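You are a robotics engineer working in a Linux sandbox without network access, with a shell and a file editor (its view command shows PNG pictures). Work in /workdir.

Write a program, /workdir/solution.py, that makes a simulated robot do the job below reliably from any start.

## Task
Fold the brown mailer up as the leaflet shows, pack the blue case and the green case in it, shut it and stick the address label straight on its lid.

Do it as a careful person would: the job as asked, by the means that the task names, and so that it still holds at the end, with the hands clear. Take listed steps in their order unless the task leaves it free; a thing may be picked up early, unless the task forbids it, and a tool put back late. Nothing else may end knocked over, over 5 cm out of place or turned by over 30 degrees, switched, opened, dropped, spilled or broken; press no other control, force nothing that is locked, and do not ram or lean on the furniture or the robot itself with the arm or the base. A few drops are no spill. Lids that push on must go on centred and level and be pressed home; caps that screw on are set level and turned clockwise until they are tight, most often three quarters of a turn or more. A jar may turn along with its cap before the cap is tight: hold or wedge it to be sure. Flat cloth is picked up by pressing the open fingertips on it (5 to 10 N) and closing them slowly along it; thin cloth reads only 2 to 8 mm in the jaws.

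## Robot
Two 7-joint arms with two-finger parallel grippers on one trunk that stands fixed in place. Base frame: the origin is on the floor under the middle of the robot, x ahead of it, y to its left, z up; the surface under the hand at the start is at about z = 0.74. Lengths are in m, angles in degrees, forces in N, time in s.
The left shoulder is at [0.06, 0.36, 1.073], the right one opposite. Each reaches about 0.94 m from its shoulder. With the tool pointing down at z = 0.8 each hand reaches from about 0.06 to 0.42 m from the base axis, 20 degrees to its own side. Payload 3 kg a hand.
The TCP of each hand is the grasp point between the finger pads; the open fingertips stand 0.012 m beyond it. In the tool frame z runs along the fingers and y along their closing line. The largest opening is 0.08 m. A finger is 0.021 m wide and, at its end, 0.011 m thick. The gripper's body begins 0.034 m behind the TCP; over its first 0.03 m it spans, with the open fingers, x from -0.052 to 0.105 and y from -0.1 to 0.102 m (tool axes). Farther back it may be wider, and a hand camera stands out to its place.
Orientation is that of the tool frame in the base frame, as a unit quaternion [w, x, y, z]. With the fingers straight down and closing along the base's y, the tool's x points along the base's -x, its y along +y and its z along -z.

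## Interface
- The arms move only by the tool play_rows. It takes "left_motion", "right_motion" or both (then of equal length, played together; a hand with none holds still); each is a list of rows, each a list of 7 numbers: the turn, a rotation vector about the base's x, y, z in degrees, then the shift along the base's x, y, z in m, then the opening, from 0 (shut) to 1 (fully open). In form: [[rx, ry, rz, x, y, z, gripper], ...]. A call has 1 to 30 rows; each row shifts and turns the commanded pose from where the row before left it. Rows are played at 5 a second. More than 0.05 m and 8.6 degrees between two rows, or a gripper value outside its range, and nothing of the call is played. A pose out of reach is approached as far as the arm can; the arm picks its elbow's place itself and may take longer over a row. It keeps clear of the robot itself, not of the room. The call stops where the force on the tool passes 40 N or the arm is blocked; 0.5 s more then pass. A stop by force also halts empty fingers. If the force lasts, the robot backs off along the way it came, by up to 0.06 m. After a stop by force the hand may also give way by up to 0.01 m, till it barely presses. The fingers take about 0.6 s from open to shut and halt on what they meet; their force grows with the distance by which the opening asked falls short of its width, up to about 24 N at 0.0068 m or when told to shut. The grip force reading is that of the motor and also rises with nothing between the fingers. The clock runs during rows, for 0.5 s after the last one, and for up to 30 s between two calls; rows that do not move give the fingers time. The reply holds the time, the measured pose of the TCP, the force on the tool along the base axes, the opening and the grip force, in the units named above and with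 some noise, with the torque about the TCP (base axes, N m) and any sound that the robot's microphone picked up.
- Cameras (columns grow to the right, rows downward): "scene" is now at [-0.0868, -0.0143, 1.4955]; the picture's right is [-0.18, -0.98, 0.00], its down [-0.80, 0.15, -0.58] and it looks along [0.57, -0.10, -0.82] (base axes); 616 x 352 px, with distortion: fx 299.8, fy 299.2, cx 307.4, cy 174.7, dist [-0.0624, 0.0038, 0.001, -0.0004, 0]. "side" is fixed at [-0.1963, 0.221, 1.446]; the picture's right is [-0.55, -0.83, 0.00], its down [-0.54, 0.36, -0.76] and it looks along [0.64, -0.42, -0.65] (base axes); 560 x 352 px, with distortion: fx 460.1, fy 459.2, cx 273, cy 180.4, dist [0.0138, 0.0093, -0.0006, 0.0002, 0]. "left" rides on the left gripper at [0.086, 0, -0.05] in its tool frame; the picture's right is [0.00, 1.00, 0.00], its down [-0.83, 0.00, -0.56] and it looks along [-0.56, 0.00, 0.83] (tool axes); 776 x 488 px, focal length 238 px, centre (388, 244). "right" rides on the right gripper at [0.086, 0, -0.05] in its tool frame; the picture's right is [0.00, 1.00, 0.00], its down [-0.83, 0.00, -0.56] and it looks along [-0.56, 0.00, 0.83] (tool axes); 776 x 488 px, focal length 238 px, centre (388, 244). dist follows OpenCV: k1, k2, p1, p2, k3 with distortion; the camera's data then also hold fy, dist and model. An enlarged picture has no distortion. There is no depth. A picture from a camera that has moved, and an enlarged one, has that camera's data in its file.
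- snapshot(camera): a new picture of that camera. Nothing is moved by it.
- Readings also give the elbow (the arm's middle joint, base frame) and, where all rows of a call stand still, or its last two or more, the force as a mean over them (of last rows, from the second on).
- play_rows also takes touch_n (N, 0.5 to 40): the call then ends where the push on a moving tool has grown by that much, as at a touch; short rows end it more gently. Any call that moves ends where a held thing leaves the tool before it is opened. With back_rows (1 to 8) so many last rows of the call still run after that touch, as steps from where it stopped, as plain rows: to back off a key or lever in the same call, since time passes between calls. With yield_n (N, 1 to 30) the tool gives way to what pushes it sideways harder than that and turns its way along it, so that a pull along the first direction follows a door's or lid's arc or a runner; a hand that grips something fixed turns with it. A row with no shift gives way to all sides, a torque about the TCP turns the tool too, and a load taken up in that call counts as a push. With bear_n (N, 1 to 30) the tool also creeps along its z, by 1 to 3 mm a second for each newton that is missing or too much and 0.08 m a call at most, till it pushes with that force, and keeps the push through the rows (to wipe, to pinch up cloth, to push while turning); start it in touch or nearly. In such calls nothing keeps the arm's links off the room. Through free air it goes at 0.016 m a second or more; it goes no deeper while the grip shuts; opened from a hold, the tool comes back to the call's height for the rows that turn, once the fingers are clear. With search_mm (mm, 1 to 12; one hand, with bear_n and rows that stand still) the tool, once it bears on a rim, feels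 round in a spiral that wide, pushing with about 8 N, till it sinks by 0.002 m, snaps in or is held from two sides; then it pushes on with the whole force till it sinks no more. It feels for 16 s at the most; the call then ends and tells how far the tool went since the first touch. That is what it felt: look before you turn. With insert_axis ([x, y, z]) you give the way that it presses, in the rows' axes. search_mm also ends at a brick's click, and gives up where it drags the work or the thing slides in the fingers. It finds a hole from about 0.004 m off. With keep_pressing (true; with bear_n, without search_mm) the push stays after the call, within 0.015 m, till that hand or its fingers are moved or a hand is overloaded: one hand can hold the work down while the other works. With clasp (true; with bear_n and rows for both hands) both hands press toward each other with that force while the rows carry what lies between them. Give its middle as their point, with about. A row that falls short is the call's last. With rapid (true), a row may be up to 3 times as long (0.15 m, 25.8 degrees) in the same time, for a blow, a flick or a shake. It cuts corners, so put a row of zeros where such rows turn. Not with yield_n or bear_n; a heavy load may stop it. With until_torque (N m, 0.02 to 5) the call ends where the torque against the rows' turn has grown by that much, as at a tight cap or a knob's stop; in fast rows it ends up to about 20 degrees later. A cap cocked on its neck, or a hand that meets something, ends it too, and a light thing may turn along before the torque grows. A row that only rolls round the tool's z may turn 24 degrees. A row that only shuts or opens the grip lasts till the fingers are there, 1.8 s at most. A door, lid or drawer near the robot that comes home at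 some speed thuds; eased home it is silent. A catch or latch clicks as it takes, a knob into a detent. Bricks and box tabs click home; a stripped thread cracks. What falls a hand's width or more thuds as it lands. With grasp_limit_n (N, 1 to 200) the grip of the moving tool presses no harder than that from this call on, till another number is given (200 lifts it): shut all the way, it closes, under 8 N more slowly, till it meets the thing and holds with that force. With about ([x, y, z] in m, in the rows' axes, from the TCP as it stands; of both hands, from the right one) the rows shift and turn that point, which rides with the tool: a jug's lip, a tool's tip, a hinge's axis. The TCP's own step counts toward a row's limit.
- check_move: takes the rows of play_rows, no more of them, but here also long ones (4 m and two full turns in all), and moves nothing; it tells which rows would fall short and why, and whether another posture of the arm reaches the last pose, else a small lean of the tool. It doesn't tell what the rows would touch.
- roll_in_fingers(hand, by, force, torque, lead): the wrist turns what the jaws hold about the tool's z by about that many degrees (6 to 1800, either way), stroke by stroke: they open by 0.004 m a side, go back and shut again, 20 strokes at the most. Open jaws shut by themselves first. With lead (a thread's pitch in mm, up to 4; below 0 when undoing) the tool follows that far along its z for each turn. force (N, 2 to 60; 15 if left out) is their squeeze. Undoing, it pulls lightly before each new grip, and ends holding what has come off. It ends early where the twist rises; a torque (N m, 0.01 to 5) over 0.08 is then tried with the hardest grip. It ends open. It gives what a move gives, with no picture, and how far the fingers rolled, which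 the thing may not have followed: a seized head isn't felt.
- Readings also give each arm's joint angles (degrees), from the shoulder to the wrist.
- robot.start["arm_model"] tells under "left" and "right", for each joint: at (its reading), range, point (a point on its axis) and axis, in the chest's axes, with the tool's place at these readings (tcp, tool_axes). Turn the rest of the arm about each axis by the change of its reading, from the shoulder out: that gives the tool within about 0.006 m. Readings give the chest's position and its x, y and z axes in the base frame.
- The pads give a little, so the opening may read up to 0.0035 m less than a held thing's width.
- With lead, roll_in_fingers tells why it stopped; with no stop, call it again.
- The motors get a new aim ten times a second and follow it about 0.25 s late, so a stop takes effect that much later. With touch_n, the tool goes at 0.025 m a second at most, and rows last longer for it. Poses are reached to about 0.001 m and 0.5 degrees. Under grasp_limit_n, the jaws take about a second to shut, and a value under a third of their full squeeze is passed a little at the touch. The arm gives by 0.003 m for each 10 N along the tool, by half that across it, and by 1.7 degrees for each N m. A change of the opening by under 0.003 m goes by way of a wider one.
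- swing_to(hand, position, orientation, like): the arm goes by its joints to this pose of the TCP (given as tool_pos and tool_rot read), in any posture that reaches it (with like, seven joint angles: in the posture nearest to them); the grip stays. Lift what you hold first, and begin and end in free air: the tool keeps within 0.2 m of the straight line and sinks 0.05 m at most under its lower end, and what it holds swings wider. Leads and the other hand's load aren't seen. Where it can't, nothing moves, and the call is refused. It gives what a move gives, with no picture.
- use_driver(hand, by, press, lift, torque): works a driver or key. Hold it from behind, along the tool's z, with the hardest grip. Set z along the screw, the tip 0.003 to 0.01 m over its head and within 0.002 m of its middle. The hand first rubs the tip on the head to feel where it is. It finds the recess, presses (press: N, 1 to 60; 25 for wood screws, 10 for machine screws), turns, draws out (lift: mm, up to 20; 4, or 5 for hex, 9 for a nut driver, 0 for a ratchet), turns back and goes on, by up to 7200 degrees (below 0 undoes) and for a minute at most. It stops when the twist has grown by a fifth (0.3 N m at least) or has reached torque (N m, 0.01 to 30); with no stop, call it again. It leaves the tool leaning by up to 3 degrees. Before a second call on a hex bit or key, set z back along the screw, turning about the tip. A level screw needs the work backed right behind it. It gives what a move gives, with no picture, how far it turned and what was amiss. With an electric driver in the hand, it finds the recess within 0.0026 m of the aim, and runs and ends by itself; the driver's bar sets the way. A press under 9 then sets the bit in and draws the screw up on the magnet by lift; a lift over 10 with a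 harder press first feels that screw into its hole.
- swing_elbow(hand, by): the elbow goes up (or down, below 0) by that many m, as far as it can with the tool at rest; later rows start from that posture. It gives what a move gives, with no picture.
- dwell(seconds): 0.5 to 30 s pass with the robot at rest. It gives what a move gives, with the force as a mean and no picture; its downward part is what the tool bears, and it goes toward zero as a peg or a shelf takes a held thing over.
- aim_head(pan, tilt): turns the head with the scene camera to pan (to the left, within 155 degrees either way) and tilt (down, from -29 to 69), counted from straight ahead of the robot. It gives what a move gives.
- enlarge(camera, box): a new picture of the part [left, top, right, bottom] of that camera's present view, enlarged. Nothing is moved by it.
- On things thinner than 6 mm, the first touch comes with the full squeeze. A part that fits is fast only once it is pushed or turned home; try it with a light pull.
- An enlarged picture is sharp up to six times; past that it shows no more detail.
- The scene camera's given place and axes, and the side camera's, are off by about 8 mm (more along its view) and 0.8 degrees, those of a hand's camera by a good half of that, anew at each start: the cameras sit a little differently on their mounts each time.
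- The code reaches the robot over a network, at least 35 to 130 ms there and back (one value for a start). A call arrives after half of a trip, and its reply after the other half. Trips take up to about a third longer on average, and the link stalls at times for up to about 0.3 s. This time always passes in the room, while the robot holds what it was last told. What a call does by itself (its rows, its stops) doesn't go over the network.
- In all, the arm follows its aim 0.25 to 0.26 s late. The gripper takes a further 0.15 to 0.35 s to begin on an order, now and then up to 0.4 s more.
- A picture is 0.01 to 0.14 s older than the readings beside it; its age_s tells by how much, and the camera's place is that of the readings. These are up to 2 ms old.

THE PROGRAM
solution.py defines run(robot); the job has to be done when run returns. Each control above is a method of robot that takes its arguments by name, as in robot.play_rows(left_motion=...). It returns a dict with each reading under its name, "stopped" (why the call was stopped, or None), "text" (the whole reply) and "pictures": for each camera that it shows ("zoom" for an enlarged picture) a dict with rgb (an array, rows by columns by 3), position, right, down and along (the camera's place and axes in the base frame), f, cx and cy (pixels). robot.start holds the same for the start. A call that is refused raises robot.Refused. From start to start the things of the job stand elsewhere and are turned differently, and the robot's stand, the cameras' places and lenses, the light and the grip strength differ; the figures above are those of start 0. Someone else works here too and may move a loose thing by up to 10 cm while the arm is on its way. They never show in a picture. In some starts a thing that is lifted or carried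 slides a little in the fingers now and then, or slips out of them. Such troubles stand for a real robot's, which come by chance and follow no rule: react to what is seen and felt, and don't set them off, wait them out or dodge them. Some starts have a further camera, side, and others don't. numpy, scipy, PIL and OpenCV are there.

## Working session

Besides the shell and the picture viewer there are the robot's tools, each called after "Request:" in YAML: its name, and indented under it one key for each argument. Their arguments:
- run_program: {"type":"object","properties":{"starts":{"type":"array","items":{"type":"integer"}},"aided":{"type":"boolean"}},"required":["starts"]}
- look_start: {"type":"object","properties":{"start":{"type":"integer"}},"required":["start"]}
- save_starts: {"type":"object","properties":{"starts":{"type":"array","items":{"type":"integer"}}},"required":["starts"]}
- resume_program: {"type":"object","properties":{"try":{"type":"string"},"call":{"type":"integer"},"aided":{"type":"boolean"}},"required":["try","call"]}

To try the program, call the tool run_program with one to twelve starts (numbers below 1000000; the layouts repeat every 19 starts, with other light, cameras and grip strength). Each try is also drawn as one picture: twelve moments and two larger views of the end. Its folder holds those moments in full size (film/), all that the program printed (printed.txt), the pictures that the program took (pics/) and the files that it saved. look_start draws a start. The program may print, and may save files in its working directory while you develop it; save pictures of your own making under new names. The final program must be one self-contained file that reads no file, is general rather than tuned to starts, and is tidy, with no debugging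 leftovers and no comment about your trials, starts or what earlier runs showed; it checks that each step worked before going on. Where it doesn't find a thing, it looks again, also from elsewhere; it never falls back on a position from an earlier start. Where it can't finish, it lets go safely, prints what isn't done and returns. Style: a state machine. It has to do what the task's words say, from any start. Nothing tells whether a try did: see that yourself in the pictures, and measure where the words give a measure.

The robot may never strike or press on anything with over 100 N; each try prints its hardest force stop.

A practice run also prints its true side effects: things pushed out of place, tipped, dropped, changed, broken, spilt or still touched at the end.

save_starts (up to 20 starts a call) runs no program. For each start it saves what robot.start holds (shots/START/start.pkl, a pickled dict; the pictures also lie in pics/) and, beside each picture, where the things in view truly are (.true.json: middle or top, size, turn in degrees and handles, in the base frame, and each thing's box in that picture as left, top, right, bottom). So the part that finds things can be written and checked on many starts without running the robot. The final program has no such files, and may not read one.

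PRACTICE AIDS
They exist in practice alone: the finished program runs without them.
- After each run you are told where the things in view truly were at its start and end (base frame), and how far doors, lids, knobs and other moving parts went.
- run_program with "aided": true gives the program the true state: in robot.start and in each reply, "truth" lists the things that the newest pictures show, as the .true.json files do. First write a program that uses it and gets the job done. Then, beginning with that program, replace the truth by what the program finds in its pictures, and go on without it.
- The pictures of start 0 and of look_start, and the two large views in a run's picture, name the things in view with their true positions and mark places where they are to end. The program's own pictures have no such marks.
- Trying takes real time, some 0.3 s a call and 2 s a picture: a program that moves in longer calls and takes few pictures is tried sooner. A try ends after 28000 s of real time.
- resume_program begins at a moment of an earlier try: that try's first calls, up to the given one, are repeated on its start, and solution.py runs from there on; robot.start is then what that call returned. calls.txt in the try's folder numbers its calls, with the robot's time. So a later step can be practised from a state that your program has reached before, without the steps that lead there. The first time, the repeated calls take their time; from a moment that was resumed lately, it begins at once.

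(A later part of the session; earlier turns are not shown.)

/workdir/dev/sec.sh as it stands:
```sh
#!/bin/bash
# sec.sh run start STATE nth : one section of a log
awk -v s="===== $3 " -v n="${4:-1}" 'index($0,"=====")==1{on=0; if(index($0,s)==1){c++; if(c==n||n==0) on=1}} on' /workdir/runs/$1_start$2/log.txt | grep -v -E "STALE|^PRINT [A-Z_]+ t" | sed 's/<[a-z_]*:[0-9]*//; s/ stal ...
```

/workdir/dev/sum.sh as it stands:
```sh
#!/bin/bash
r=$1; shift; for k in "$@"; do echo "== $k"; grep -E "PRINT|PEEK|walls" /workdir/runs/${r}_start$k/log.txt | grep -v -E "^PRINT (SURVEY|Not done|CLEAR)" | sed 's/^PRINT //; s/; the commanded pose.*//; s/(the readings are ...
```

```bash
cd /workdir/dev; mkdir -p ../data/070 && cp -r ../runs/070_start* ../data/070/; cp ../solution.py ../data/070/solution.py; ./sec.sh 070 104 LABEL 0 230 | head -70
```

```text
===== LABEL call 793
794 t1072 let_go:1114 L p[-112 -24 84.1] F[ 0 -1  0] w51.5 stops so far: 2, the hardest at 40 N
795 t1074 rise:1038 L p[-112 -25 244.9] F[0 1 0] w79.5 stops so far: 2, the hardest at 40 N
796 t1078 swing:237 L p[-488 -38 282.3] F[0 1 0] w79.5 q[ -8 -28  11 154   6  54 -47] stops so far: 2, the hardest at 40 N
   find_label 101 #798 m0.91 cpu1.9 () [ 548.6 -438.1] -117.4
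799 t1089 rise:1038 R p[14 -25 250.9] F[0 0 0] w60.0 stops so far: 2, the hardest at 40 N
800 t1093 swing:237 R p[274 37 153.4] F[0 0 0] w60.0 q[ -19    3   10  148  -81   19 -174] stops so far: 2, the hardest at 40 N
   find_label 102 #802 m0.89 cpu2.0 () [ 550.6 -439.7] -117.6
803 t1096 take_label:1564 R p[274 42 118.7] F[0 0 1] w60.0 stops so far: 2, the hardest at 40 N
   find_label 103 #805 m0.76 cpu1.8 () [ 549.6 -439.3] -117.8
806 t1100 take_label:1566 R p[287 50 83.7] F[ 1  0 -1] w60.0 stops so far: 2, the hardest at 40 N
807 t1101 take_label:1568 R p[287 50 83.8] F[0 0 0] w44.5 stops so far: 2, the hardest at 40 N
808 t1103 take_label:1568 R p[284 45 86.9] F[ 0 -1  0] w30.3 stops so far: 2, the hardest at 40 N
809 t1104 take_label:1568 R p[282 43 89.4] F[0 0 1] w16.3 stops so far: 2, the hardest at 40 N
810 t1105 take_label:1568 R p[281 42 92.3] F[0 0 0] w0.3 stops so far: 2, the hardest at 40 N
811 t1108 take_label:1569 R p[288 50 150.9] F[0 0 0] w0.2 stops so far: 2, the hardest at 40 N
812 t1109 lay_label:1587 R p[247 51 181.4] F[ 0  0 -1] w0.2 stops so far: 2, the hardest at 40 N
813 swing_to ['swing:237', 'lay_label:1588'] REFUSED it found no way there; nothing moved
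814 swing_to ['swing:237', 'lay_label:1588'] REFUSED it found no way there; nothing moved
815 swing_to ['swing:237', 'lay_label:1588'] REFUSED it found no way there; nothing moved
816 swing_to ['swing:237', 'lay_label:1588'] REFUSED it found no way there; nothing moved
817 swing_to ['swing:237', 'lay_label:1588'] REFUSED it found no way there; nothing moved
818 swing_to ['swing:237', 'lay_label:1588'] REFUSED it found no way there; nothing moved
819 swing_to ['swing:237', 'lay_label:1588'] REFUSED it found no way there; nothing moved
820 swing_to ['swing:237', 'lay_label:1588'] REFUSED it found no way there; nothing moved
821 swing_to ['swing:237', 'lay_label:1588'] REFUSED it found no way there; nothing moved
822 swing_to ['swing:237', 'lay_label:1588'] REFUSED it found no way there; nothing moved
823 swing_to ['swing:237', 'lay_label:1588'] REFUSED it found no way there; nothing moved
824 swing_to ['swing:237', 'lay_label:1588'] REFUSED it found no way there; nothing moved
825 swing_to ['swing:237', 'lay_label:1588'] REFUSED it found no way there; nothing moved
826 swing_to ['swing:237', 'lay_label:1588'] REFUSED it found no way there; nothing moved
827 swing_to ['swing:237', 'lay_label:1588'] REFUSED it found no way there; nothing moved
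828 swing_to ['swing:237', 'lay_label:1588'] REFUSED it found no way there; nothing moved
829 swing_to ['swing:237', 'lay_label:1588'] REFUSED it found no way there; nothing moved
830 swing_to ['swing:237', 'lay_label:1588'] REFUSED it found no way there; nothing moved
831 swing_to ['swing:237', 'lay_label:1588'] REFUSED it found no way there; nothing moved
832 swing_to ['swing:237', 'lay_label:1588'] REFUSED it found no way there; nothing moved
833 swing_to ['swing:237', 'lay_label:1588'] REFUSED it found no way there; nothing moved
834 swing_to ['swing:237', 'lay_label:1588'] REFUSED it found no way there; nothing moved
835 swing_to ['swing:237', 'lay_label:1588'] REFUSED it found no way there; nothing moved
836 swing_to ['swing:237', 'lay_label:1588'] REFUSED it found no way there; nothing moved
837 swing_to ['swing:237', 'lay_label:1588'] REFUSED it found no way there; nothing moved
838 swing_to ['swing:237', 'lay_label:1588'] REFUSED it found no way there; nothing moved
839 swing_to ['swing:237', 'lay_label:1588'] REFUSED it found no way there; nothing moved
840 swing_to ['swing:237', 'lay_label:1588'] REFUSED it found no way there; nothing moved
841 swing_to ['swing:237', 'lay_label:1588'] REFUSED it found no way there; nothing moved
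842 swing_to ['swing:237', 'lay_label:1588'] REFUSED it found no way there; nothing moved
PRINT Trouble sticking the label on: the right hand finds no way to its place
843 t1114 draw_off:1073 L p[-488 -38 282.3] F[1 1 0] w79.5 stops so far: 2, the hardest at 40 N
844 t1115 draw_off:1073 L p[-488 -38 332.3] F[ 0  0 -1] w79.5 stops so far: 2, the hardest at 40 N
845 t1117 draw_off:1073 L p[-487 -35 362.2] F[ 0  0 -1] w79.5 stops so far: 2, the hardest at 40 N
846 t1118 draw_off:1073 R p[246 51 181.7] F[0 0 1] w8.7 stops so far: 2, the hardest at 40 N
847 t1120 draw_off:1073 R p[229 35 223.9] F[-1  0  1] w8.7 stops so far: 2, the hardest at 40 N
848 t1121 draw_off:1073 R p[227 36 254.5] F[1 0 0] w8.7 stops so far: 2, the hardest at 40 N
===== LABEL call 848
849 t1122 rise:1038 L p[-487 -35 362.1] F[0 0 0] w79.5 stops so far: 2, the hardest at 40 N
850 t1124 swing:237 L p[-487 -35 282.6] F[0 0 0] w79.5 q[ -7 -28  10 154   6  54 -46] stops so far: 2, the hardest at 40 N
851 t1125 rise:1038 R p[227 36 254.4] F[ 1  0 -1] w79.7 stops so far: 2, the hardest at 40 N
852 t1130 swing:237 R p[192 -58 282.1] F[0 1 0] w79.7 q[ -8 -28  11 154   7  54 -47] stops so far: 2, the hardest at 40 N
   find_stuck_label 104 #855 m0.97/0.32 cpu0.5 LOST @482 -146 -88.0 fw=87 bw=92 lid=89 tuck=87 lfe=92 lbe=94 low=89 lwt=96 liw=85 llw=92 rfe=92 rbe=95 row=90 rwt=96 riw=85 rlw=95
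   find_label 105 #857 m0.00 cpu2.5 LOST
PRINT Trouble sticking the label on: the label is not in sight
858 t1134 draw_off:1073 L p[-486 -34 282.5] F[0 1 0] w79.5 stops so far: 2, the hardest at 40 N
859 t1136 draw_off:1073 L p[-487 -35 332.3] F[ 0  0 -1] w79.5 stops so far: 2, the hardest at 40 N
860 t1138 draw_off:1073 L p[-487 -36 362.7] F[-1  0  0] w79.5 stops so far: 2, the hardest at 40 N
861 t1138 draw_off:1073 R p[193 -58 282.1] F[0 0 0] w79.7 stops so far: 2, the hardest at 40 N
862 t1140 draw_off:1073 R p[192 -59 332.5] F[ 0 -1  0] w79.7 stops so far: 2, the hardest at 40 N
863 t1142 draw_off:1073 R p[194 -57 360.4] F[1 0 0] w79.7 stops so far: 2, the hardest at 40 N
864 t1143 rise:1038 L p[-486 -36 362.6] F[ 1  0 -1] w79.5 stops so far: 2, the hardest at 40 N
865 t1144 swing:237 L p[-405 31 283.1] F[0 0 0] w79.5 q[  0 -13  12 141   4  52 -35] stops so far: 2, the hardest at 40 N
```

```bash
cd /workdir/dev && for k in $(seq 100 111); do echo "== $k"; ./sum.sh 070 $k | grep -B1 -E '^  !' | cut -c1-170; done
```

```text
== 100
== 101
LABEL t952 #696 @563 -61 -90  
  ! the label is not in sight
== 102
== 102
  ! the case is not between the fingers
--
PACK t854 #618 @467 -99 -89 lid=-15 
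  ! the left  row 16 (left hand): the held thing left the tool
== 103
== 103
  ! the case is not between the fingers
  ! the case is not between the fingers
== 104
RIGHT_FLAP t581 #421 @455 -69 -96  
  ! the side flap did not stay up
--
LABEL t1109 #842 @482 -147 -88  
  ! the right hand finds no way to its place
LABEL t1130 #857 @482 -146 -88  
  ! the label is not in sight
LABEL t1156 #881 @482 -146 -88  
  ! the label is not in sight
LABEL t1180 #905 @481 -146 -88  
  ! the label is not in sight
LABEL t1229 #934 @482 -146 -88  
  ! the right  row 8 (right hand): the arm was blocked (forearm on something outside)
LABEL t1242 #944 @482 -146 -88  
  ! the right  row 2 (right hand): the arm was blocked (forearm on something outside)
== 105
== 106
FRONT_FLAP t207 #144 @484 -38 -87 fw=15 
  ! the front wall stands at only 15 degrees
--
TUCK_FLAP t269 #189 @491 -34 -85 tuck=38 
  ! the right  row 6 (left hand): the arm was blocked (hand on something outside)
== 107
PACK t782 #556 @481 -62 -90  
  ! the left  row 9 (left hand): the held thing left the tool
== 108
FRONT_FLAP t222 #158 @522 -104 -89 fw=19 
  ! the front wall stands at only 19 degrees
== 109
LEFT_WING t844 #615 @470 -98 -85 lid=-5 llw=86 
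  ! the left lid wing stands at only 86 degrees
== 110
== 111
== 111
  ! the left  row 3 (left hand): the held thing left the tool
```

```bash
cd /workdir/dev && ./sec.sh 070 104 LABEL 0 260 | grep -B6 -A3 blocked | sed 's/stops so far.*//' | cut -c1-250; echo; grep -n -B4 -A3 "blocked" ../runs/070_start106/log.txt | sed 's/stops so far.*//' | cut -c1-330; echo; grep -h "passed its limit" ../runs/070_start10[04]/log.txt | cut -c1-260
```

```text
   find_stuck_label 113 #927 m0.97/0.42 cpu0.5 LOST @482 -146 -88.0 fw=86 bw=92 lid=89 tuck=86 lfe=92 lbe=94 low=89 lwt=96 liw=85 llw=92 rfe=92 rbe=95 row=90 rwt=96 riw=85 rlw=95
   find_label 114 #929 m0.34 cpu2.5 () [ 435.1 -376.2] -103.7
930 t1220 rise:1038 R p[193 -59 282.2] F[0 0 0] w59.6 
931 t1224 swing:237 R p[214 -79 153.9] F[1 0 0] w59.6 q[ -32  -15   26  166  -97    8 -164] 
   find_label 115 #933 m0.41 cpu2.8 () [ 295.8 -493.2] -14.2
934 t1229 take_label:1564 L p[-486 -35 281.3] F[0 0 0] w79.5 q[ -6 -28  10 154   6  54 -46] R p[291 -149 135.4] F[-3  1  0] w59.6 q[  45  -27  -87  161 -165   -4 -183] right joints allow a turn about the tool's z of: [60.0, -20.0] the right forearm l
PRINT Trouble sticking the label on: the right hand was stopped: stopped in row 8 (right hand): the arm was blocked (forearm on something outside)
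935 t1230 draw_off:1073 L p[-486 -35 281.6] F[0 0 0] w79.5 the right forearm leant on something, up to 10 N 
936 t1232 draw_off:1073 L p[-487 -34 332.0] F[ 0 -1  0] w79.5 
937 t1234 draw_off:1073 L p[-485 -34 362.7] F[ 0  0 -1] w79.5 
--
940 t1238 draw_off:1073 L p[-485 -34 362.6] F[1 0 0] w79.5 q[ -6 -33   8 146   5  67 -46] R p[290 -168 181.4] F[ 0  0 -1] w67.6 q[  18  -26  -61  163 -162  -14 -182] right joints allow a turn about the tool's z of: [50.0, -20.0] the right forearm lea
===== LABEL call 940
941 t1238 rise:1038 L p[-485 -34 362.6] F[0 0 0] w79.5 
942 t1240 swing:237 L p[-487 -34 283.6] F[0 0 0] w79.5 q[ -7 -28  10 154   6  54 -47] the right forearm leant on something, up to 5 N 
943 t1241 rise:1038 L p[-487 -34 283.7] F[0 0 0] w79.5 q[ -7 -28  10 154   6  54 -47] R p[288 -169 188.2] F[0 0 2] w67.6 q[  15  -27  -57  163 -162  -16 -181] right joints allow a turn about the tool's z of: [50.0, -30.0] the right forearm leant on s
944 t1242 rise:1039 L p[-487 -34 283.7] F[0 0 0] w79.5 q[ -7 -28  10 154   6  54 -47] R p[289 -168 189.5] F[0 0 0] w79.2 q[  15  -27  -57  163 -162  -16 -181] right joints allow a turn about the tool's z of: [50.0, -30.0] the right forearm leant on s
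PRINT Trouble sticking the label on: the right hand was stopped: stopped in row 2 (right hand): the arm was blocked (forearm on something outside)
945 t1243 draw_off:1073 L p[-487 -34 283.7] F[ 0 -1 -1] w79.5 
946 t1244 draw_off:1073 L p[-488 -35 332.3] F[0 0 0] w79.5 
947 t1246 draw_off:1073 L p[-487 -33 362.3] F[0 0 0] w79.5 

157-185 t260 bear:1015<seat_pad:1145 R p[38 211 13.6] F[2 0 9] w59.3
158-186 t262 bear:1015<seat_pad:1145 R p[37 211 14.0] F[0 3 3] w60.0
159-187 t264 bear:1015<seat_pad:1146 R p[38 210 13.9] F[0 6 2] w60.6
160-188 t267 raise_flap:1175<raise_tuck:1892 R p[37 204 36.3] F[-1 -1  0] w59.7
161:189 t269 raise_flap:1175<raise_tuck:1892 L p[-72 46 17.3] F[-1  2 23] w77.1 q[  -1   42   35  126   45    6 -112] R p[38 192 42.5] F[0 0 0] w59.7 q[  0  57  33  84 -33  53 -52] right joints allow a turn about the tool's z of: [0.0, -170.0] 
162-PRINT TUCK_FLAP t269 #189 @491 -34 -85 tuck=38 
163:PRINT Trouble raising the tuck flap: the right hand was stopped: stopped in row 6 (left hand): the arm was blocked (hand on something outside); the commanded pose is now the measured one
164-190 t270 draw_off:1073<recover:1752 R p[38 192 42.1] F[0 0 0] w67.4
165-191 t272 draw_off:1073<recover:1752 R p[36 196 90.9] F[0 1 0] w67.4
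166-192 t273 draw_off:1073<recover:1752 R p[38 197 121.8] F[ 0  0 -1] w67.4

68 t103 drag:1632<arrange:1853 L p[-517 15 281.7] F[0 0 0] w79.9 q[ -8 -28  11 154   6  54 -47] R p[-80 48 15.2] F[ 0 -2  5] w0.1 q[ 24  27   7 140 -14  14 -46] right joints allow a turn about the tool's z of: [220.0, -200.0] stops so far: 1, the hardest at 40
80 t117 drag:1632<arrange:1853 L p[-455 9 281.8] F[0 1 0] w79.9 q[ -8 -28  11 154   6  54 -47] R p[-39 48 14.7] F[ 0 -1  1] w0.1 q[ 26  28   7 138 -13  15 -44] right joints allow a turn about the tool's z of: [220.0, -200.0] stops so far: 2, the hardest at 40 
68 t110 drag:1632<arrange:1853 L p[225 587 281.3] F[ 0 -1 -1] w79.8 q[ -7 -28  10 154   6  54 -47] R p[49 148 14.6] F[0 0 1] w7.8 q[ 24  25   5 145 -12  10 -51] right joints allow a turn about the tool's z of: [230.0, -200.0] stops so far: 1, the hardest at 40
100 t156 drag:1632<arrange:1858 L p[84 106 14.4] F[ 0 -1  0] w0.0 q[ 28  33  12 128 -19  21 -33] R p[-106 16 14.5] F[0 0 0] w0.0 q[ 34  18  -2 165 -12  -3 -45] left joints allow a turn about the tool's z of: [200.0, -180.0] right joints allow a turn about the 
```

```bash
cd /workdir/dev && ./sec.sh 070 101 LABEL 0 200 | head -40; cat kin.py
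```

```text
===== LABEL call 691
692 t948 let_go:1114 L p[-111 -14 84.3] F[0 0 0] w52.4
693 t949 rise:1038 L p[-111 -13 249.9] F[ 0  1 -1] w80.1
694 t952 swing:237 L p[-401 -131 282.2] F[0 0 1] w80.1 q[ -9 -29  12 154   7  54 -48]
   find_label 87 #696 m0.26 cpu2.1 LOST
PRINT Trouble sticking the label on: the label is not in sight
697 t956 draw_off:1073 L p[-401 -131 282.2] F[0 1 0] w80.1
698 t958 draw_off:1073 L p[-402 -131 332.1] F[0 1 0] w80.1
699 t959 draw_off:1073 L p[-402 -130 361.6] F[-1  0  0] w80.1
700 t960 draw_off:1073 R p[16 -24 134.7] F[-1  1  1] w8.3
701 t962 draw_off:1073 R p[16 -22 184.5] F[0 0 0] w8.3
702 t963 draw_off:1073 R p[15 -23 214.7] F[0 0 0] w8.3
703 t964 rise:1038 L p[-401 -130 361.5] F[-1  0  0] w80.1
704 t966 swing:237 L p[-323 -61 282.0] F[-1  1  0] w80.1 q[  1 -13  11 141   3  52 -35]
705 t968 rise:1038 R p[15 -22 252.6] F[ 0 -1 -1] w80.0
706 t969 swing:237 R p[199 -64 283.6] F[1 1 0] w80.0 q[  5 -13   7 141   2  52 -34]
707 t970 turn_head:760
   look 88 #711 m0.98 cpu0.2 @563 -60 -89.7 fw=85 bw=92 lid=88 tuck=87 lfe=93 lbe=92 low=90 lwt=96 liw=85 llw=102 rfe=90 rbe=94 row=90 rwt=98 riw=85 rlw=95
===== LABEL call 711
712 t972 rise:1038 L p[-323 -61 281.9] F[ 0  0 -1] w80.1
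713 t974 swing:237 L p[-401 -130 281.3] F[0 1 0] w80.1 q[ -6 -28  10 154   6  54 -47]
714 t974 rise:1038 R p[199 -63 282.1] F[-1  0  0] w80.0
715 t976 swing:237 R p[279 -135 281.6] F[-1  0  0] w80.0 q[ -7 -28  10 154   6  54 -47]
   find_stuck_label 89 #718 m0.98/0.34 cpu0.5 LOST @564 -60 -89.6 fw=85 bw=92 lid=88 tuck=85 lfe=93 lbe=92 low=90 lwt=96 liw=85 llw=102 rfe=90 rbe=94 row=90 rwt=98 riw=85 rlw=95
   find_label 90 #720 m0.93 cpu2.1 () [ 799.  -390.2] -118.7
721 t988 rise:1038 R p[279 -135 281.9] F[0 0 0] w60.4
722 t993 swing:237 R p[318 210 154.8] F[-1  0  0] w60.4 q[ 43  46 -45 106  38  17  99]
   find_label 91 #724 m0.91 cpu1.9 () [ 797.7 -390. ] -118.6
725 t996 take_label:1564 R p[319 208 117.9] F[ 1 -1  0] w60.4
   find_label 92 #727 m0.87 cpu1.6 () [ 797.9 -391.7] -119.1
728 t1000 take_label:1566 R p[327 222 83.0] F[0 0 0] w60.4
729 t1001 take_label:1568 R p[327 222 82.8] F[0 0 1] w43.9
730 t1002 take_label:1568 R p[324 217 87.8] F[ 0  0 -1] w30.2
731 t1004 take_label:1568 R p[323 215 89.5] F[-1  0  0] w16.0
732 t1005 take_label:1568 R p[323 214 91.9] F[0 0 0] w0.4
733 t1008 take_label:1569 R p[328 224 151.3] F[0 0 1] w0.4
734 t1009 lay_label:1587 R p[289 224 179.8] F[0 0 0] w0.4
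735 t1012 swing:237 R p[20 3 186.7] F[ 0 -1  0] w0.4 q[ 97  29 -61 136  36   8  99]
   look 93 #738 m0.97 cpu0.2 @563 -60 -89.7 fw=85 bw=92 lid=88 tuck=85 lfe=93 lbe=92 low=91 lwt=96 liw=85 llw=102 rfe=90 rbe=94 row=89 rwt=97 riw=85 rlw=95
739 t1014 lay_label:1591 R p[18 4 136.7] F[1 0 0] w0.4


class Arm:
    """Kinematics of one arm, used to choose postures with the elbow up, off the joints' limits and off the wall."""

    EASY = np.radians([0, 0, 15, 110, 0, 70, -45])
    WEIGHTS = vec(0.15, 0.1, 0.3, 0, 0.2, 0.1, 0.1)
    MARGINS = np.radians([25, 25, 25, 15, 25, 25, 25])
    WALL_MARGIN = 0.06

    def __init__(self, hand, model, reply):
        self.wall = -np.inf
        chest, axes = np.array(reply["chest position"]), np.array(reply["chest axes"]).T
        self.at = np.radians(model["at"])
        self.low, self.high = np.radians(model["range"]).T
        self.points = chest + np.array(model["point"]) @ axes.T
        self.axes = np.array([unit(axes @ axis) for axis in model["axis"]])
        self.tcp = chest + axes @ model["tcp"]
        self.tool = Rotation.from_matrix(axes @ np.array(model["tool_axes"]).T).as_matrix()
        self.cover(1 if hand == "right" else -1)

    def cover(self, side):
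        """Covers the arm with balls; each is moved by the joints before its link."""
        points, axes = self.points, self.axes
        wrist = points[5] - axes[5] * ((points[5] - points[4]) @ axes[5])
        forearm = axes[4] * np.sign(axes[4] @ (wrist - points[3]))
        bulge = axes[5] * side

        def tool(*at):
            return self.tcp + self.tool @ at

        rods = [(2, points[1], points[2], 0.06), (3, points[3] - 0.06 * axes[3], points[3] + 0.06 * axes[3], 0.06),
                (4, wrist - 0.33 * forearm, wrist - 0.2 * forearm, 0.06), (5, wrist - 0.2 * forearm + 0.07 * bulge, wrist + 0.085 * bulge, 0.045),
                (5, wrist + 0.06 * bulge, wrist, 0.052), (6, wrist, tool(0, 0, -0.21), 0.052), (7, tool(0, 0, -0.25), tool(0, 0, -0.13), 0.045),
                (7, tool(0, -0.078, -0.07), tool(0, 0.078, -0.07), 0.035), (7, tool(-0.038, 0, -0.065), tool(0.095, 0, -0.067), 0.02)]
        self.links = np.repeat([link for link, *_ in rods], 7)
        self.centres = np.vstack([np.linspace(a, b, 7) for _, a, b, _ in rods])
        self.radii = np.repeat([radius for *_, radius in rods], 7)

    def chain(self, q):
        """The tool's pose, the balls' centres, and the joints' points and axes at these angles."""
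        turns, shifts = [np.eye(3)], [np.zeros(3)]
        for point, step in zip(self.points, Rotation.from_rotvec(self.axes * (q - self.at)[:, None]).as_matrix()):
            shifts.append(shifts[-1] + turns[-1] @ (point - step @ point))
            turns.append(turns[-1] @ step)
        turns, shifts = np.array(turns), np.array(shifts)
        return (Pose(turns[7] @ self.tcp + shifts[7], turns[7] @ self.tool, 0),
                np.einsum("nij,nj->ni", turns[self.links], self.centres) + shifts[self.links],
                np.einsum("nij,nj->ni", turns[:7], self.points) + shifts[:7], np.einsum("nij,nj->ni", turns[:7], self.axes))

    def balls(self, q):
        return self.chain(q)[1]

    def discomfort(self, q, balls):
        """How far a posture is from the easy one, and how near to the joints' limits and to the wall."""
        return (self.WEIGHTS * (q - self.EASY), 3 * np.maximum(0, self.MARGINS - np.minimum(q - self.low, self.high - q)),
                15 * np.maximum(0, self.wall + self.WALL_MARGIN + self.radii - balls[:, 1]) * (self.links < 7))

    def strain(self, q):
        return np.sum(np.concatenate(self.discomfort(q, self.balls(q))) ** 2)

    def solve(self, pose, seed):
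        """A comfortable posture near `seed` that reaches the pose, or None."""
        moved = np.arange(7) < self.links[:, None]

        def residuals(q):
            tool, balls, _, _ = self.chain(q)
            return np.concatenate([(tool.p - pose.p) * 300, np.radians(turn_between(pose.R, tool.R)) * 60, [q[2] - seed[2]], *self.discomfort(q, balls)])

        def slopes(q):
            tool, balls, points, axes = self.chain(q)
            _, crowded, walled = self.discomfort(q, balls)
            sideways = np.cross(axes, balls[:, None] - points)[..., 1] * moved * (walled > 0)[:, None]
            return np.vstack([np.cross(axes, tool.p - points).T * 300, axes.T * 60, np.eye(7)[2], np.diag(self.WEIGHTS),
                              3 * np.diag((crowded > 0) * np.sign(2 * q - self.low - self.high)), -15 * sideways])

        fit = least_squares(residuals, np.clip(seed, self.low + 0.07, self.high - 0.07), slopes,
                            bounds=(self.low + 0.06, self.high - 0.06), max_nfev=40, ftol=1e-3)
        return fit.x if np.linalg.norm(fit.fun[:6]) < 0.5 else None

    def follow(self, q, path):
        """The postures on the way from pose to pose with the least motion, or None if the arm can't follow."""
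        way = [q]
        for pose in path:
            for _ in range(60):
                tool, _, points, axes = self.chain(way[-1])
                error = np.r_[pose.p - tool.p, np.radians(turn_between(tool.R, pose.R)) / 4]
                size = np.linalg.norm(error)
                if size < 2 * MM:
                    break
                slopes = np.vstack([np.cross(axes, tool.p - points).T, axes.T / 4])
                way.append(np.clip(way[-1] + np.linalg.pinv(slopes) @ error * min(1, 0.025 / size), self.low + 0.05, self.high - 0.05))
            else:
                return None
        return way

    def postures(self, path):
        """The postures in which to begin a path, each after the worst strain on the way, the best first."""
        found = []
        for key in {1, len(path) // 2, len(path) - 1} if len(path) > 1 else {0}:
            for elbow, twist, roll in ((0, 0, -140), (-10, 0, -45), (30, 0, -45), (0, 0, 60), (10, 110, -45), (10, -70, -140)):
                q = self.solve(path[key], np.radians([20, 20, elbow, 110, twist, 55, roll]))
                before = q is not None and self.follow(q, path[:key][::-1])
                after = before and self.follow(q, path[key + 1:])
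                if after:
                    found.append((max(self.strain(passed) for passed in before + after), before[-1]))
        return sorted(found, key=lambda posture: posture[0])

    def effort(self, path):
        return min((strain for strain, _ in self.postures(path)), default=np.inf)

    def wall_gap(self, q):
        return ((self.balls(q)[:, 1] - self.radii).min() - self.wall) / MM

    def gap(self, q, other, other_q):
        """The least distance to the other arm, in mm."""
        return (np.linalg.norm(self.balls(q)[:, None] - other.balls(other_q), axis=2) - self.radii[:, None] - other.radii).min() / MM
```

```bash
cd /workdir/dev && cat eyes.py; cat re2.py
```

```text
CHAINS = [("front wall",), ("back wall", "lid", "tuck flap")] + [
    tuple(f"{hand} {part}" for part in parts) for hand in HANDS
    for parts in (("front ear",), ("back ear",), ("outer wall", "wall top", "inner wall"), ("lid wing",))]


def around(value, reach, step):
    return value + np.arange(-reach, reach + step / 2, step)


def site_of(state):
    return Site(vec(*state[:2] * MM, TABLE), wrap(state[2]))


class Eyes:
    """Finds the things in the pictures and keeps track of the mailer's place and folds."""

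    MAT = vec(408, 800)
    MAILER = mailer_model()
    CASE = slab(*CASE_SIZE[:2], 0, CASE_SIZE[2])
    FED_LABEL, STUCK_LABEL = (Sheet(50, 3 * LABEL_THIRD, z) for z in (FEEDER_Z, RIM_Z))

    def __init__(self, robot, hands):
        self.robot, self.hands = robot, hands
        self.cameras = Cameras()
        self.scene = None
        self.balance = {camera: np.ones(3, np.float32) for camera in Cameras.NAMES}
        self.mat = self.site = self.label = None
        self.cases = {}
        self.angles = dict.fromkeys(self.MAILER.names[1:], 0.0)
        self.bent = set()
        self.ranges = {}

    # ---- pictures

    def picture(self, camera, about, radius):
        """A hand camera's picture, or the scene camera's enlarged about a point."""
        if camera != "scene" or about is None:
            return self.robot.snapshot(camera=camera)["pictures"][camera]
        inward = self.scene.inward(about)
        half = self.scene.size / self.scene.size[0] * self.scene.f * radius / inward[2]
        middle = np.clip(self.scene.pixels(inward), 20, self.scene.size - 20)
        box = np.r_[np.maximum(middle - half, 0), np.minimum(middle + half, self.scene.size)]
        return self.robot.enlarge(camera="scene", box=box.astype(int).tolist())["pictures"]["zoom"]

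    def views(self, cameras, about=None, radius=320):
        views = [View(camera, self.picture(camera, about, radius), self.cameras.errors[self.cameras.columns(camera)], robot_solids(self.hands, camera))
                 for camera in cameras]
        for view in views:
            view.rgb *= self.balance[view.camera]
        return views

    def turn_head(self, left, down):
        """Turns the head by that much from where it looked at the start."""
        pan, tilt = self.robot.start["head pan, tilt"]
        self.robot.aim_head(pan=pan + left, tilt=min(68, tilt + down))
        self.scene, = self.views(["scene"])

    @staticmethod
    def look_for(views, colour):
        for view in views:
            red, green, blue = cv2.split(view.rgb + 4)
            if colour == "brown":
                view.look_for(red - 1.43 * blue, 0.09 * blue + 2)
                continue
            shade = np.minimum(blue - 1.5 * red, 3 * (blue - green)) if colour == "blue" else np.minimum(green - 1.57 * red, 3 * (green - blue))
            outlines, _ = cv2.findContours((shade > 0).astype(np.uint8), cv2.RETR_EXTERNAL, cv2.CHAIN_APPROX_SIMPLE)
            printed = cv2.erode(cv2.drawContours(np.zeros(shade.shape, np.uint8), outlines, -1, 1, cv2.FILLED), None) > 0
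            view.look_for(np.where(printed, np.maximum(shade, 8), shade), 0.09 * red + 2)

    # ---- the work place

    def find_mat(self, view):
        """The grey mat's front right corner, by the step to the bench's warmer colour."""
        xs, ys = np.arange(80, 1100, 4.0), np.arange(-750, 520, 4.0)
        table = block(xs, ys, [0]).reshape(len(xs), len(ys), 3)
        rgb = cv2.GaussianBlur(view.at(view.rgb, table), (0, 0), 0.6) + 4
        warmth = np.log(rgb[..., 0] / rgb[..., 2])
        deep, long = (self.MAT / 4).astype(int)
        rows, columns, step = len(xs) - deep, len(ys) - long, np.float32([[1, 0, 0, 0, -1]])
        front, back, right, left = (cv2.boxFilter(np.exp(-((cv2.filter2D(warmth, -1, kernel) - 0.17) / 0.1) ** 2), -1, size, anchor=(0, 0))
                                    for kernel, size in ((step.T, (long, 1)), (-step.T, (long, 1)), (step, (1, deep)), (-step, (1, deep))))
        score = front[:rows, :columns] + back[deep:, :columns] + right[:rows, :columns] + left[:rows, long:]
        if score.max() < 1:
            raise Lost("the mat is not in sight")
        row, column = np.unravel_index(score.argmax(), score.shape)
        self.mat = vec(xs[row], ys[column])

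    def over_mat(self, step, margin):
        return [np.arange(start + margin, start + size - margin, step) for start, size in zip(self.mat, self.MAT)]

    def take_balance(self, views):
        """Scales each camera's colours so that the mat is grey."""
        mat = block(*self.over_mat(10, 20), [0])
        for view in views:
            rgb = view.at(view.rgb, mat)[view.at(view.robot_depth, mat) > 9e3] + 1
            if len(rgb) < 100:
                raise Lost(f"the {view.camera} camera does not see the mat")
            ratios = rgb[:, 1:2] / rgb
            warmth = np.log(ratios[:, 2] / ratios[:, 0])
            gains = np.median(ratios[warmth < np.percentile(warmth, 25) + 0.1], axis=0)
            view.rgb *= gains
            self.balance[view.camera] *= gains

    def survey(self):
        """Finds the mat, the flat blank, the cases and the label."""
        views = self.views(Cameras.NAMES)
        self.scene = views[-1]
        self.find_mat(self.scene)
        self.take_balance(views)
        self.look_for(views, "brown")
        self.site = site_of(search(views, *self.over_mat(16, 30), np.arange(0, 360, 8), self.MAILER.faces[:, 1:], self.MAILER.surround)[0])
        self.fit_mailer(views)
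        self.find_mat(self.scene)
        for colour in CASES:
            self.fit_case(views, colour, self.over_mat(10, -100))
        self.fit_fed_label(views)

    # ---- the mailer

    def state(self, site, angles):
        return vec(*site.origin[:2] / MM, site.yaw, *angles.values())

    def foresee(self, goals, mishaps=()):
        """Tells to which angles creases are being bent, and where a mishap may leave them. Until `settle`, each look weighs all between."""
        for name, angle in [*goals.items(), *dict(mishaps).items()]:
            passed = (*self.ranges.get(name, ()), self.angles[name], angle)
            self.ranges[name] = min(passed), max(passed)
            self.bent.add(name)
        self.angles.update(goals)

    def foresee_move(self, about, shift, by):
        """Tells that the mailer was turned about that point and shifted."""
        origin = about + shift + turn(UP, by) @ (self.site.origin - about)
        self.site = Site(vec(*origin[:2], TABLE), wrap(self.site.yaw + by))

    def settle(self):
        self.ranges = {}

    def likeliest_folds(self, views, site):
        """Tries the foreseen creases at all angles on their way, those of the same flap together."""
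        def candidates(name):
            low, high = self.ranges[name]
            return [self.angles[name], *(angle for angle in np.linspace(low, high, 1 + int(np.ceil((high - low) / 15))) if abs(angle - self.angles[name]) > 7)]

        def support(trial):
            solids = self.MAILER.solids(self.state(site, {**angles, **trial}))
            changes = [abs(angle - self.angles[name]) for name, angle in trial.items()]
            return sum(view.support(solids) for view in views) - 2 * sum(changes) - 120 * any(changes)

        angles = dict(self.angles)
        for chain in CHAINS:
            names = [name for name in chain if name in self.ranges]
            if names:
                angles.update(max((dict(zip(names, choice)) for choice in product(*map(candidates, names))), key=support))
        return angles

    def fit_from(self, views, site):
        spread = vec(20, 20, 8, *[8 if name in self.ranges else 3 if name in self.bent else 0.4 for name in self.angles])
        for _ in range(3):
            state = self.state(site, self.likeliest_folds(views, site))
            fit = self.cameras.fit(views, self.MAILER, state, spread)
            site = site_of(fit.state)
            if not self.ranges or abs(fit.state - state)[:3].max() < 1.5:
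                break
        return fit

    def fit_mailer(self, views):
        """Follows the mailer from where it was last; if that doesn't fit the pictures, seeks it farther off."""
        fit = self.fit_from(views, self.site)
        if fit.matched < 0.7:
            x, y, yaw = self.state(self.site, {})
            surface = self.MAILER.surface(self.state(site_of(np.zeros(3)), self.angles))
            place, _ = search(views, around(x, 140, 10), around(y, 140, 10), around(yaw, 84, 6), surface)
            fit = max(fit, self.fit_from(views, site_of(place)), key=lambda fit: fit.matched)
        if fit.matched < 0.45:
            raise Lost("the mailer is not seen as it should be")
        if fit.matched > 0.88:
            self.cameras.learn(fit)
            self.cameras.correct(views)
        self.site = site_of(fit.state)
        self.angles = {name: angle if name in self.bent else 0.0 for name, angle in zip(self.angles, fit.state[3:])}

    def check_mailer(self):
        views = self.views(Cameras.NAMES, on_table(self.site.point((0, 30, 50))))
        self.look_for(views, "brown")
        self.fit_mailer(views)
        return views

    def recover_mailer(self):
        """Looks for the mailer; if it isn't seen as expected, tries other angles for all creases that were ever bent."""
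        try:
            self.check_mailer()
        except Lost:
            for change in (-45, 30):
                self.foresee({}, {name: self.angles[name] + change for name in self.bent})
            self.check_mailer()

    def slopes(self):
        return self.angles["back wall"], self.angles["back wall"] + self.angles["lid"]

    # ---- cases and label

    def fit_case(self, views, colour, region):
        self.look_for(views, colour)
        place, score = search(views, *region, np.arange(0, 180, 15), self.CASE.faces[::2, 1:], 1.15 * self.CASE.surround - UP * 10)
        fit = self.cameras.fit(views, self.CASE, place, vec(20, 20, 15), (16, 10, 6, 4, 3))
        if score * len(views) < 1 or fit.matched < 0.3:
            raise Lost(f"the {colour} case is not in sight")
        self.cases[colour] = site_of(fit.state)

    def find_case(self, colour):
        """Seeks a case near where it was last, then all over the mat."""
        last = on_table(self.cases[colour].origin)
        try:
            self.fit_case(self.views(("left", "scene"), last), colour, [around(value, 120, 10) for value in last[:2]])
        except Lost:
            self.fit_case(self.views(Cameras.NAMES), colour, self.over_mat(10, -100))
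        return self.cases[colour]

    def share_in_box(self, colour):
        """How much of a case's top shows that colour inside the box, in the camera that sees most of it."""
        views = self.check_mailer()
        self.look_for(views, colour)
        x, y, yaw = self.state(self.site, {})
        top = self.CASE.faces[:, 1:] * 0.85 + UP * (CARD + 2.4)
        return max(search([view], around(x, 16, 4), around(y, 16, 4), [yaw], top + UP * below)[1] for view in views for below in (0, CASE_SIZE[2]))

    def fit_label(self, views, model, region, around_it, unsure=0.1, least=0.0):
        """Finds the label as a patch that is brighter than the points around it, then its rim by a level just under its own brightness.

        Returns its site and by how much it lies too high. `unsure` is how far off its height may be, `least` the contrast that it must have.
        """
        papers = []
        for view in views:
            line = 3 * view.f / np.linalg.norm(view.position - vec(region[0].mean(), region[1].mean(), FEEDER_Z))
            papers.append(cv2.morphologyEx(view.rgb[..., 2] + 4, cv2.MORPH_CLOSE, np.ones([2 * int(line) + 1] * 2)))
            view.evidence = np.where(view.robot_depth < 1e4, 0, np.log(papers[-1] / np.median(papers[-1])))
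        place, contrast = search(views, *region, model.faces[:, 1:], around_it)
        place = np.r_[place, 0]
        for view, paper in zip(views, papers):
            level = np.percentile(view.at(paper, model.surface(place), 255), 70)
            view.look_for(paper - 0.86 * level, 0.05 * level)
        fit = self.cameras.fit(views, model, place, vec(12, 12, 10, unsure), (10, 7, 5, 3, 3))
        if contrast < least or fit.matched < 0.3:
            raise Lost("the label is not in sight")
        return site_of(fit.state), fit.state[3]

    def fit_fed_label(self, views):
        feeder = np.vstack([block((-40, -20, 0, 20, 40), (50, 65, 80), [FEEDER_Z]), self.FED_LABEL.surround])
        region = self.over_mat(6, -60)[0], self.mat[1] + np.arange(0, 330, 6), np.arange(-160, -15, 10)
        self.label, _ = self.fit_label(views, self.FED_LABEL, region, feeder)

    def find_label(self):
        self.fit_fed_label(self.views(("right", "scene"), on_table(self.label.point((0, 0, FEEDER_Z))), 200))
        return self.label

    def label_place(self):
        return Site(self.site.point((LABEL_X, WALL * cos(self.angles["back wall"]), 0)), self.site.yaw)

    def find_stuck_label(self):
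        views = self.check_mailer()
        x, y, yaw = self.state(self.label_place(), {})
        region = around(x, 24, 3), around(y, 40, 4), around(yaw, 20, 5)
        return self.fit_label(views, self.STUCK_LABEL, region, block((-36, 36), (-25, 0, 25), [RIM_Z]), unsure=10, least=0.28)
"""replay of recorded looks (new format)"""
from off import *
import pickle,json
class Rep(Eyes):
    def picture(s,camera,about,radius):
        for i,((n,c),f) in enumerate(s.todo):
            if {'zoom':'scene'}.get(c,c)==camera: s.todo.pop(i); return load(f)
        raise Exception('no picture '+camera)
    def views(s,*a,**k): s.V=Eyes.views(s,*a,**k); return s.V
def eyes_at(d,L,i,F=None):
    l=L['looks'][i]; H=Hands(R0(L['model'],l['reply'])); E=Rep(None,H); b=pickle.loads(pickle.dumps(l['before'])); E.todo=list(zip(l['pics'],l['files']))
    E.site=b['site'] and Site(*b['site']); E.angles=b['angles']; E.ranges=b['ranges']; E.bent=b['bent']; E.cameras.errors=b['errors']; E.cameras.covariance=b['cov']; E.balance=b['balance']; E.mat=b['mat']
    E.cases={k:Site(*v) for k,v in b['cases'].items()}; E.label=b['label'] and Site(*b['label']); return E,l
```

```bash
cd /workdir/dev && grep -h "swing:237" ../runs/070_start1*/log.txt | grep -c . ; grep -c REFUSED ../runs/070_start1*/log.txt ../runs/069_start*/log.txt | tr '\n' ' '; echo; for k in $(seq 100 111); do echo "== $k"; ./sec.sh 070 $k LABEL 0 200 | grep -E "swing.* R p|find_label" | sed 's/stops so.*//' | head -8 | grep -E "swing"; done; grep -h -B3 -A1 "passed its limit" ../runs/070_start10[04]/log.txt | sed 's/right joints allow.*hardest at 40 N//' | cut -c1-300
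```

```text
646
../runs/070_start100/log.txt:4 ../runs/070_start101/log.txt:0 ../runs/070_start102/log.txt:4 ../runs/070_start103/log.txt:1 ../runs/070_start104/log.txt:30 ../runs/070_start105/log.txt:2 ../runs/070_start106/log.txt:4 ../runs/070_start107/log.txt:0 ../runs/070_start108/log.txt:0 ../runs/070_start109/log.txt:0 ../runs/070_start110/log.txt:16 ../runs/070_start111/log.txt:4 ../runs/069_start21/log.txt:0 ../runs/069_start25/log.txt:0 ../runs/069_start27/log.txt:4 ../runs/069_start28/log.txt:0 ../runs/069_start29/log.txt:4 ../runs/069_start30/log.txt:0 ../runs/069_start31/log.txt:0 ../runs/069_start34/log.txt:2 ../runs/069_start36/log.txt:4 ../runs/069_start37/log.txt:0 ../runs/069_start42/log.txt:1 ../runs/069_start52/log.txt:11 
== 100
719 t986 swing:237 R p[378 -94 152.1] F[0 0 0] w60.3 q[ 22 -13 -36 161 124   2 -68] 
736 t1009 swing:237 R p[-124 1 186.4] F[ 0 -1  0] w0.2 q[123  56 -77 128  44  34 116] 
737 t1012 swing:238 R p[13 2 184.4] F[0 0 0] w0.2 
758 t1044 swing:237 R p[233 -55 282.5] F[0 0 0] w79.9 q[ -7 -28  10 154   6  54 -47] 
== 101
706 t969 swing:237 R p[199 -64 283.6] F[1 1 0] w80.0 q[  5 -13   7 141   2  52 -34]
715 t976 swing:237 R p[279 -135 281.6] F[-1  0  0] w80.0 q[ -7 -28  10 154   6  54 -47]
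722 t993 swing:237 R p[318 210 154.8] F[-1  0  0] w60.4 q[ 43  46 -45 106  38  17  99]
735 t1012 swing:237 R p[20 3 186.7] F[ 0 -1  0] w0.4 q[ 97  29 -61 136  36   8  99]
== 102
771 t1048 swing:237 R p[371 -87 154.3] F[0 0 0] w59.6 q[ 18 -10 -29 159 124   3 -63]
788 t1073 swing:237 R p[-122 10 187.6] F[0 1 0] w0.4 q[124  54 -76 130  44  31 113]
789 t1074 swing:238 R p[18 -1 190.5] F[-1  0  0] w0.4
810 t1105 swing:237 R p[236 -57 280.7] F[ 0 -1  1] w80.2 q[ -6 -28  10 154   6  54 -46]
== 103
759 t995 swing:237 R p[390 116 153.5] F[0 0 0] w59.7 q[ -6  17   0 131  77   7 -16]
773 t1016 swing:237 R p[87 2 187.5] F[0 0 0] w0.2 q[120  38 -81 150  51  12  88]
774 t1018 swing:238 R p[18 3 186.6] F[0 1 0] w0.2
795 t1049 swing:237 R p[251 -74 282.7] F[1 0 0] w79.9 q[ -7 -28  10 154   6  54 -47]
== 104
800 t1093 swing:237 R p[274 37 153.4] F[0 0 0] w60.0 q[ -19    3   10  148  -81   19 -174] 
852 t1130 swing:237 R p[192 -58 282.1] F[0 1 0] w79.7 q[ -8 -28  11 154   7  54 -47] 
867 t1148 swing:237 R p[116 14 282.4] F[0 0 1] w79.7 q[  0 -14  12 141   4  52 -35] 
876 t1156 swing:237 R p[191 -59 282.5] F[0 0 0] w79.7 q[ -8 -28  11 154   6  54 -47] 
== 105
720 t973 swing:237 R p[297 105 153.6] F[ 2  1 -1] w59.7 q[   2   14   -4  134  -70   13 -176]
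735 t998 swing:237 R p[-51 4 186.2] F[1 0 0] w0.1 q[114  39 -68 132  42  16 107]
736 t999 swing:238 R p[20 3 186.1] F[0 0 0] w0.1
757 t1030 swing:237 R p[296 -80 281.5] F[0 0 0] w80.4 q[ -7 -28  10 154   6  54 -46]
== 106
696 t938 swing:237 R p[393 22 153.1] F[-1  0  0] w60.1 q[  8   8 -10 142 111   3 -39]
713 t960 swing:237 R p[-123 11 185.3] F[ 0 -1  0] w0.2 q[121  57 -74 121  43  35 116]
714 t963 swing:238 R p[16 2 185.2] F[1 0 0] w0.2
735 t995 swing:237 R p[280 -73 282.9] F[-1  0  0] w80.1 q[ -7 -28  10 154   6  54 -47]
== 107
763 t1028 swing:237 R p[383 69 152.3] F[ 0 -1  0] w60.3 q[ 21  18 -20 128 127   1 -58]
776 t1051 swing:237 R p[15 4 187.0] F[0 0 0] w0.6 q[125  67 -81 135  55  38 100]
797 t1082 swing:237 R p[277 -87 281.6] F[1 0 0] w79.5 q[ -6 -28   9 154   6  54 -46]
== 108
750 t1003 swing:237 R p[371 104 153.1] F[ 0 -1  0] w60.2 q[ -8  18   5 131  66   1  20]
763 t1025 swing:237 R p[20 3 186.9] F[ 0  1 -1] w0.7 q[108  22 -70 147  40   2  92]
784 t1056 swing:237 R p[236 -94 282.4] F[0 0 0] w80.1 q[ -7 -28  10 154   6  54 -47]
== 109
737 t1004 swing:237 R p[363 39 154.1] F[ 0 -1  0] w59.4 q[-11   5   5 146  89   8 -14]
750 t1025 swing:237 R p[20 3 185.5] F[ 1 -1  0] w0.5 q[118  30 -76 147  55   8  87]
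771 t1056 swing:237 R p[235 -61 281.5] F[1 0 0] w80.0 q[ -7 -28  10 154   6  54 -46]
== 110
693 t950 swing:237 R p[372 69 154.4] F[-1  0 -1] w59.6 q[ -8  15   0 134  94   0 -20]
722 t976 swing:237 R p[-122 9 186.2] F[0 0 0] w0.5 q[122  43 -76 138  33  21 115]
723 t978 swing:238 R p[17 3 187.1] F[-1  0  0] w0.5
744 t1010 swing:237 R p[183 -63 281.8] F[ 0 -1  0] w79.7 q[ -8 -29  10 155   6  54 -47]
== 111
699 t978 swing:237 R p[368 -53 153.6] F[ 0  1 -1] w60.2 q[  8  -2  -7 153 116   5 -51]
716 t1003 swing:237 R p[-122 13 187.6] F[0 0 0] w0.2 q[120  64 -76 117  50  40 112]
717 t1004 swing:238 R p[17 2 188.1] F[0 1 0] w0.2
738 t1036 swing:237 R p[296 -87 282.7] F[0 0 1] w79.6 q[ -7 -28  10 154   6  54 -47]
65 t91 drag:1629<arrange:1853 R p[28 69 17.8] F[0 0 0] w0.1
66 t93 drag:1630<arrange:1853 R p[28 70 15.9] F[ 0 -1  3] w0.1
67 t100 drag:1632<arrange:1853 R p[-53 53 13.6] F[2 0 6] w0.1
68 t103 drag:1632<arrange:1853 L p[-517 15 281.7] F[0 0 0] w79.9 q[ -8 -28  11 154   6  54 -47] R p[-80 48 15.2] F[ 0 -2  5] w0.1 q[ 24  27   7 140 -14  14 -46]  stopped in row 12 (right hand): the force on the tool passed its limit at 40 N (the readings are from after the stop); the commanded pose 
69 t104 drag:1637<arrange:1853 R p[8 65 106.3] F[-1  0  0] w0.1 stops so far: 1, the hardest at 40 N
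--
77 t107 drag:1628<arrange:1853 R p[25 73 28.7] F[ 0 -1  0] w0.1 stops so far: 1, the hardest at 40 N
78 t109 drag:1629<arrange:1853 R p[27 73 17.8] F[1 0 0] w0.1 stops so far: 1, the hardest at 40 N
79 t111 drag:1630<arrange:1853 R p[27 74 14.5] F[1 0 4] w0.1 stops so far: 1, the hardest at 40 N
80 t117 drag:1632<arrange:1853 L p[-455 9 281.8] F[0 1 0] w79.9 q[ -8 -28  11 154   6  54 -47] R p[-39 48 14.7] F[ 0 -1  1] w0.1 q[ 26  28   7 138 -13  15 -44]  stopped in row 29 (right hand): the force on the tool passed its limit at 40 N (the readings are from after the stop); the commanded pose i
81 t118 drag:1637<arrange:1853 R p[14 68 104.3] F[0 0 0] w0.1 stops so far: 2, the hardest at 40 N
--
65 t95 drag:1629<arrange:1853 R p[32 -14 18.5] F[-1  1  1] w0.0
66 t97 drag:1630<arrange:1853 R p[30 -14 15.9] F[-1  1  3] w0.0
67 t103 drag:1632<arrange:1853 R p[40 68 14.8] F[-3 -4 10] w0.0
68 t110 drag:1632<arrange:1853 L p[225 587 281.3] F[ 0 -1 -1] w79.8 q[ -7 -28  10 154   6  54 -47] R p[49 148 14.6] F[0 0 1] w7.8 q[ 24  25   5 145 -12  10 -51]  stopped in row 30 (right hand): the force on the tool passed its limit at 40 N (the readings are from after the stop); the commanded pose 
69 t111 drag:1637<arrange:1853 R p[35 19 106.9] F[0 0 0] w0.0 stops so far: 1, the hardest at 40 N
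--
97 t143 drag:1629<arrange:1858 L p[5 135 17.3] F[0 1 0] w0.0 R p[-5 -75 19.0] F[ 0 -1  0] w0.0 stops so far: 1, the hardest at 40 N
98 t145 drag:1630<arrange:1858 L p[7 136 14.2] F[1 1 3] w0.0 R p[-5 -73 15.1] F[-2  0  5] w0.0 stops so far: 1, the hardest at 40 N
99 t151 drag:1632<arrange:1858 L p[59 130 15.9] F[-2  3  7] w0.0 R p[-71 -33 14.0] F[ 3 -4  8] w0.0 stops so far: 1, the hardest at 40 N
100 t156 drag:1632<arrange:1858 L p[84 106 14.4] F[ 0 -1  0] w0.0 q[ 28  33  12 128 -19  21 -33] R p[-106 16 14.5] F[0 0 0] w0.0 q[ 34  18  -2 165 -12  -3 -45] left joints allow a turn about the tool's z of: [200.0, -180.0]  stopped in row 22 (right hand): the force on the tool passed its limit at 4
101 t158 drag:1637<arrange:1858 L p[20 136 105.3] F[0 0 0] w0.0 R p[-33 -69 105.8] F[-1  0  0] w0.0 q[ 23  -7  15 169   6  17 -58] stops so far: 2, the hardest at 40 N
```

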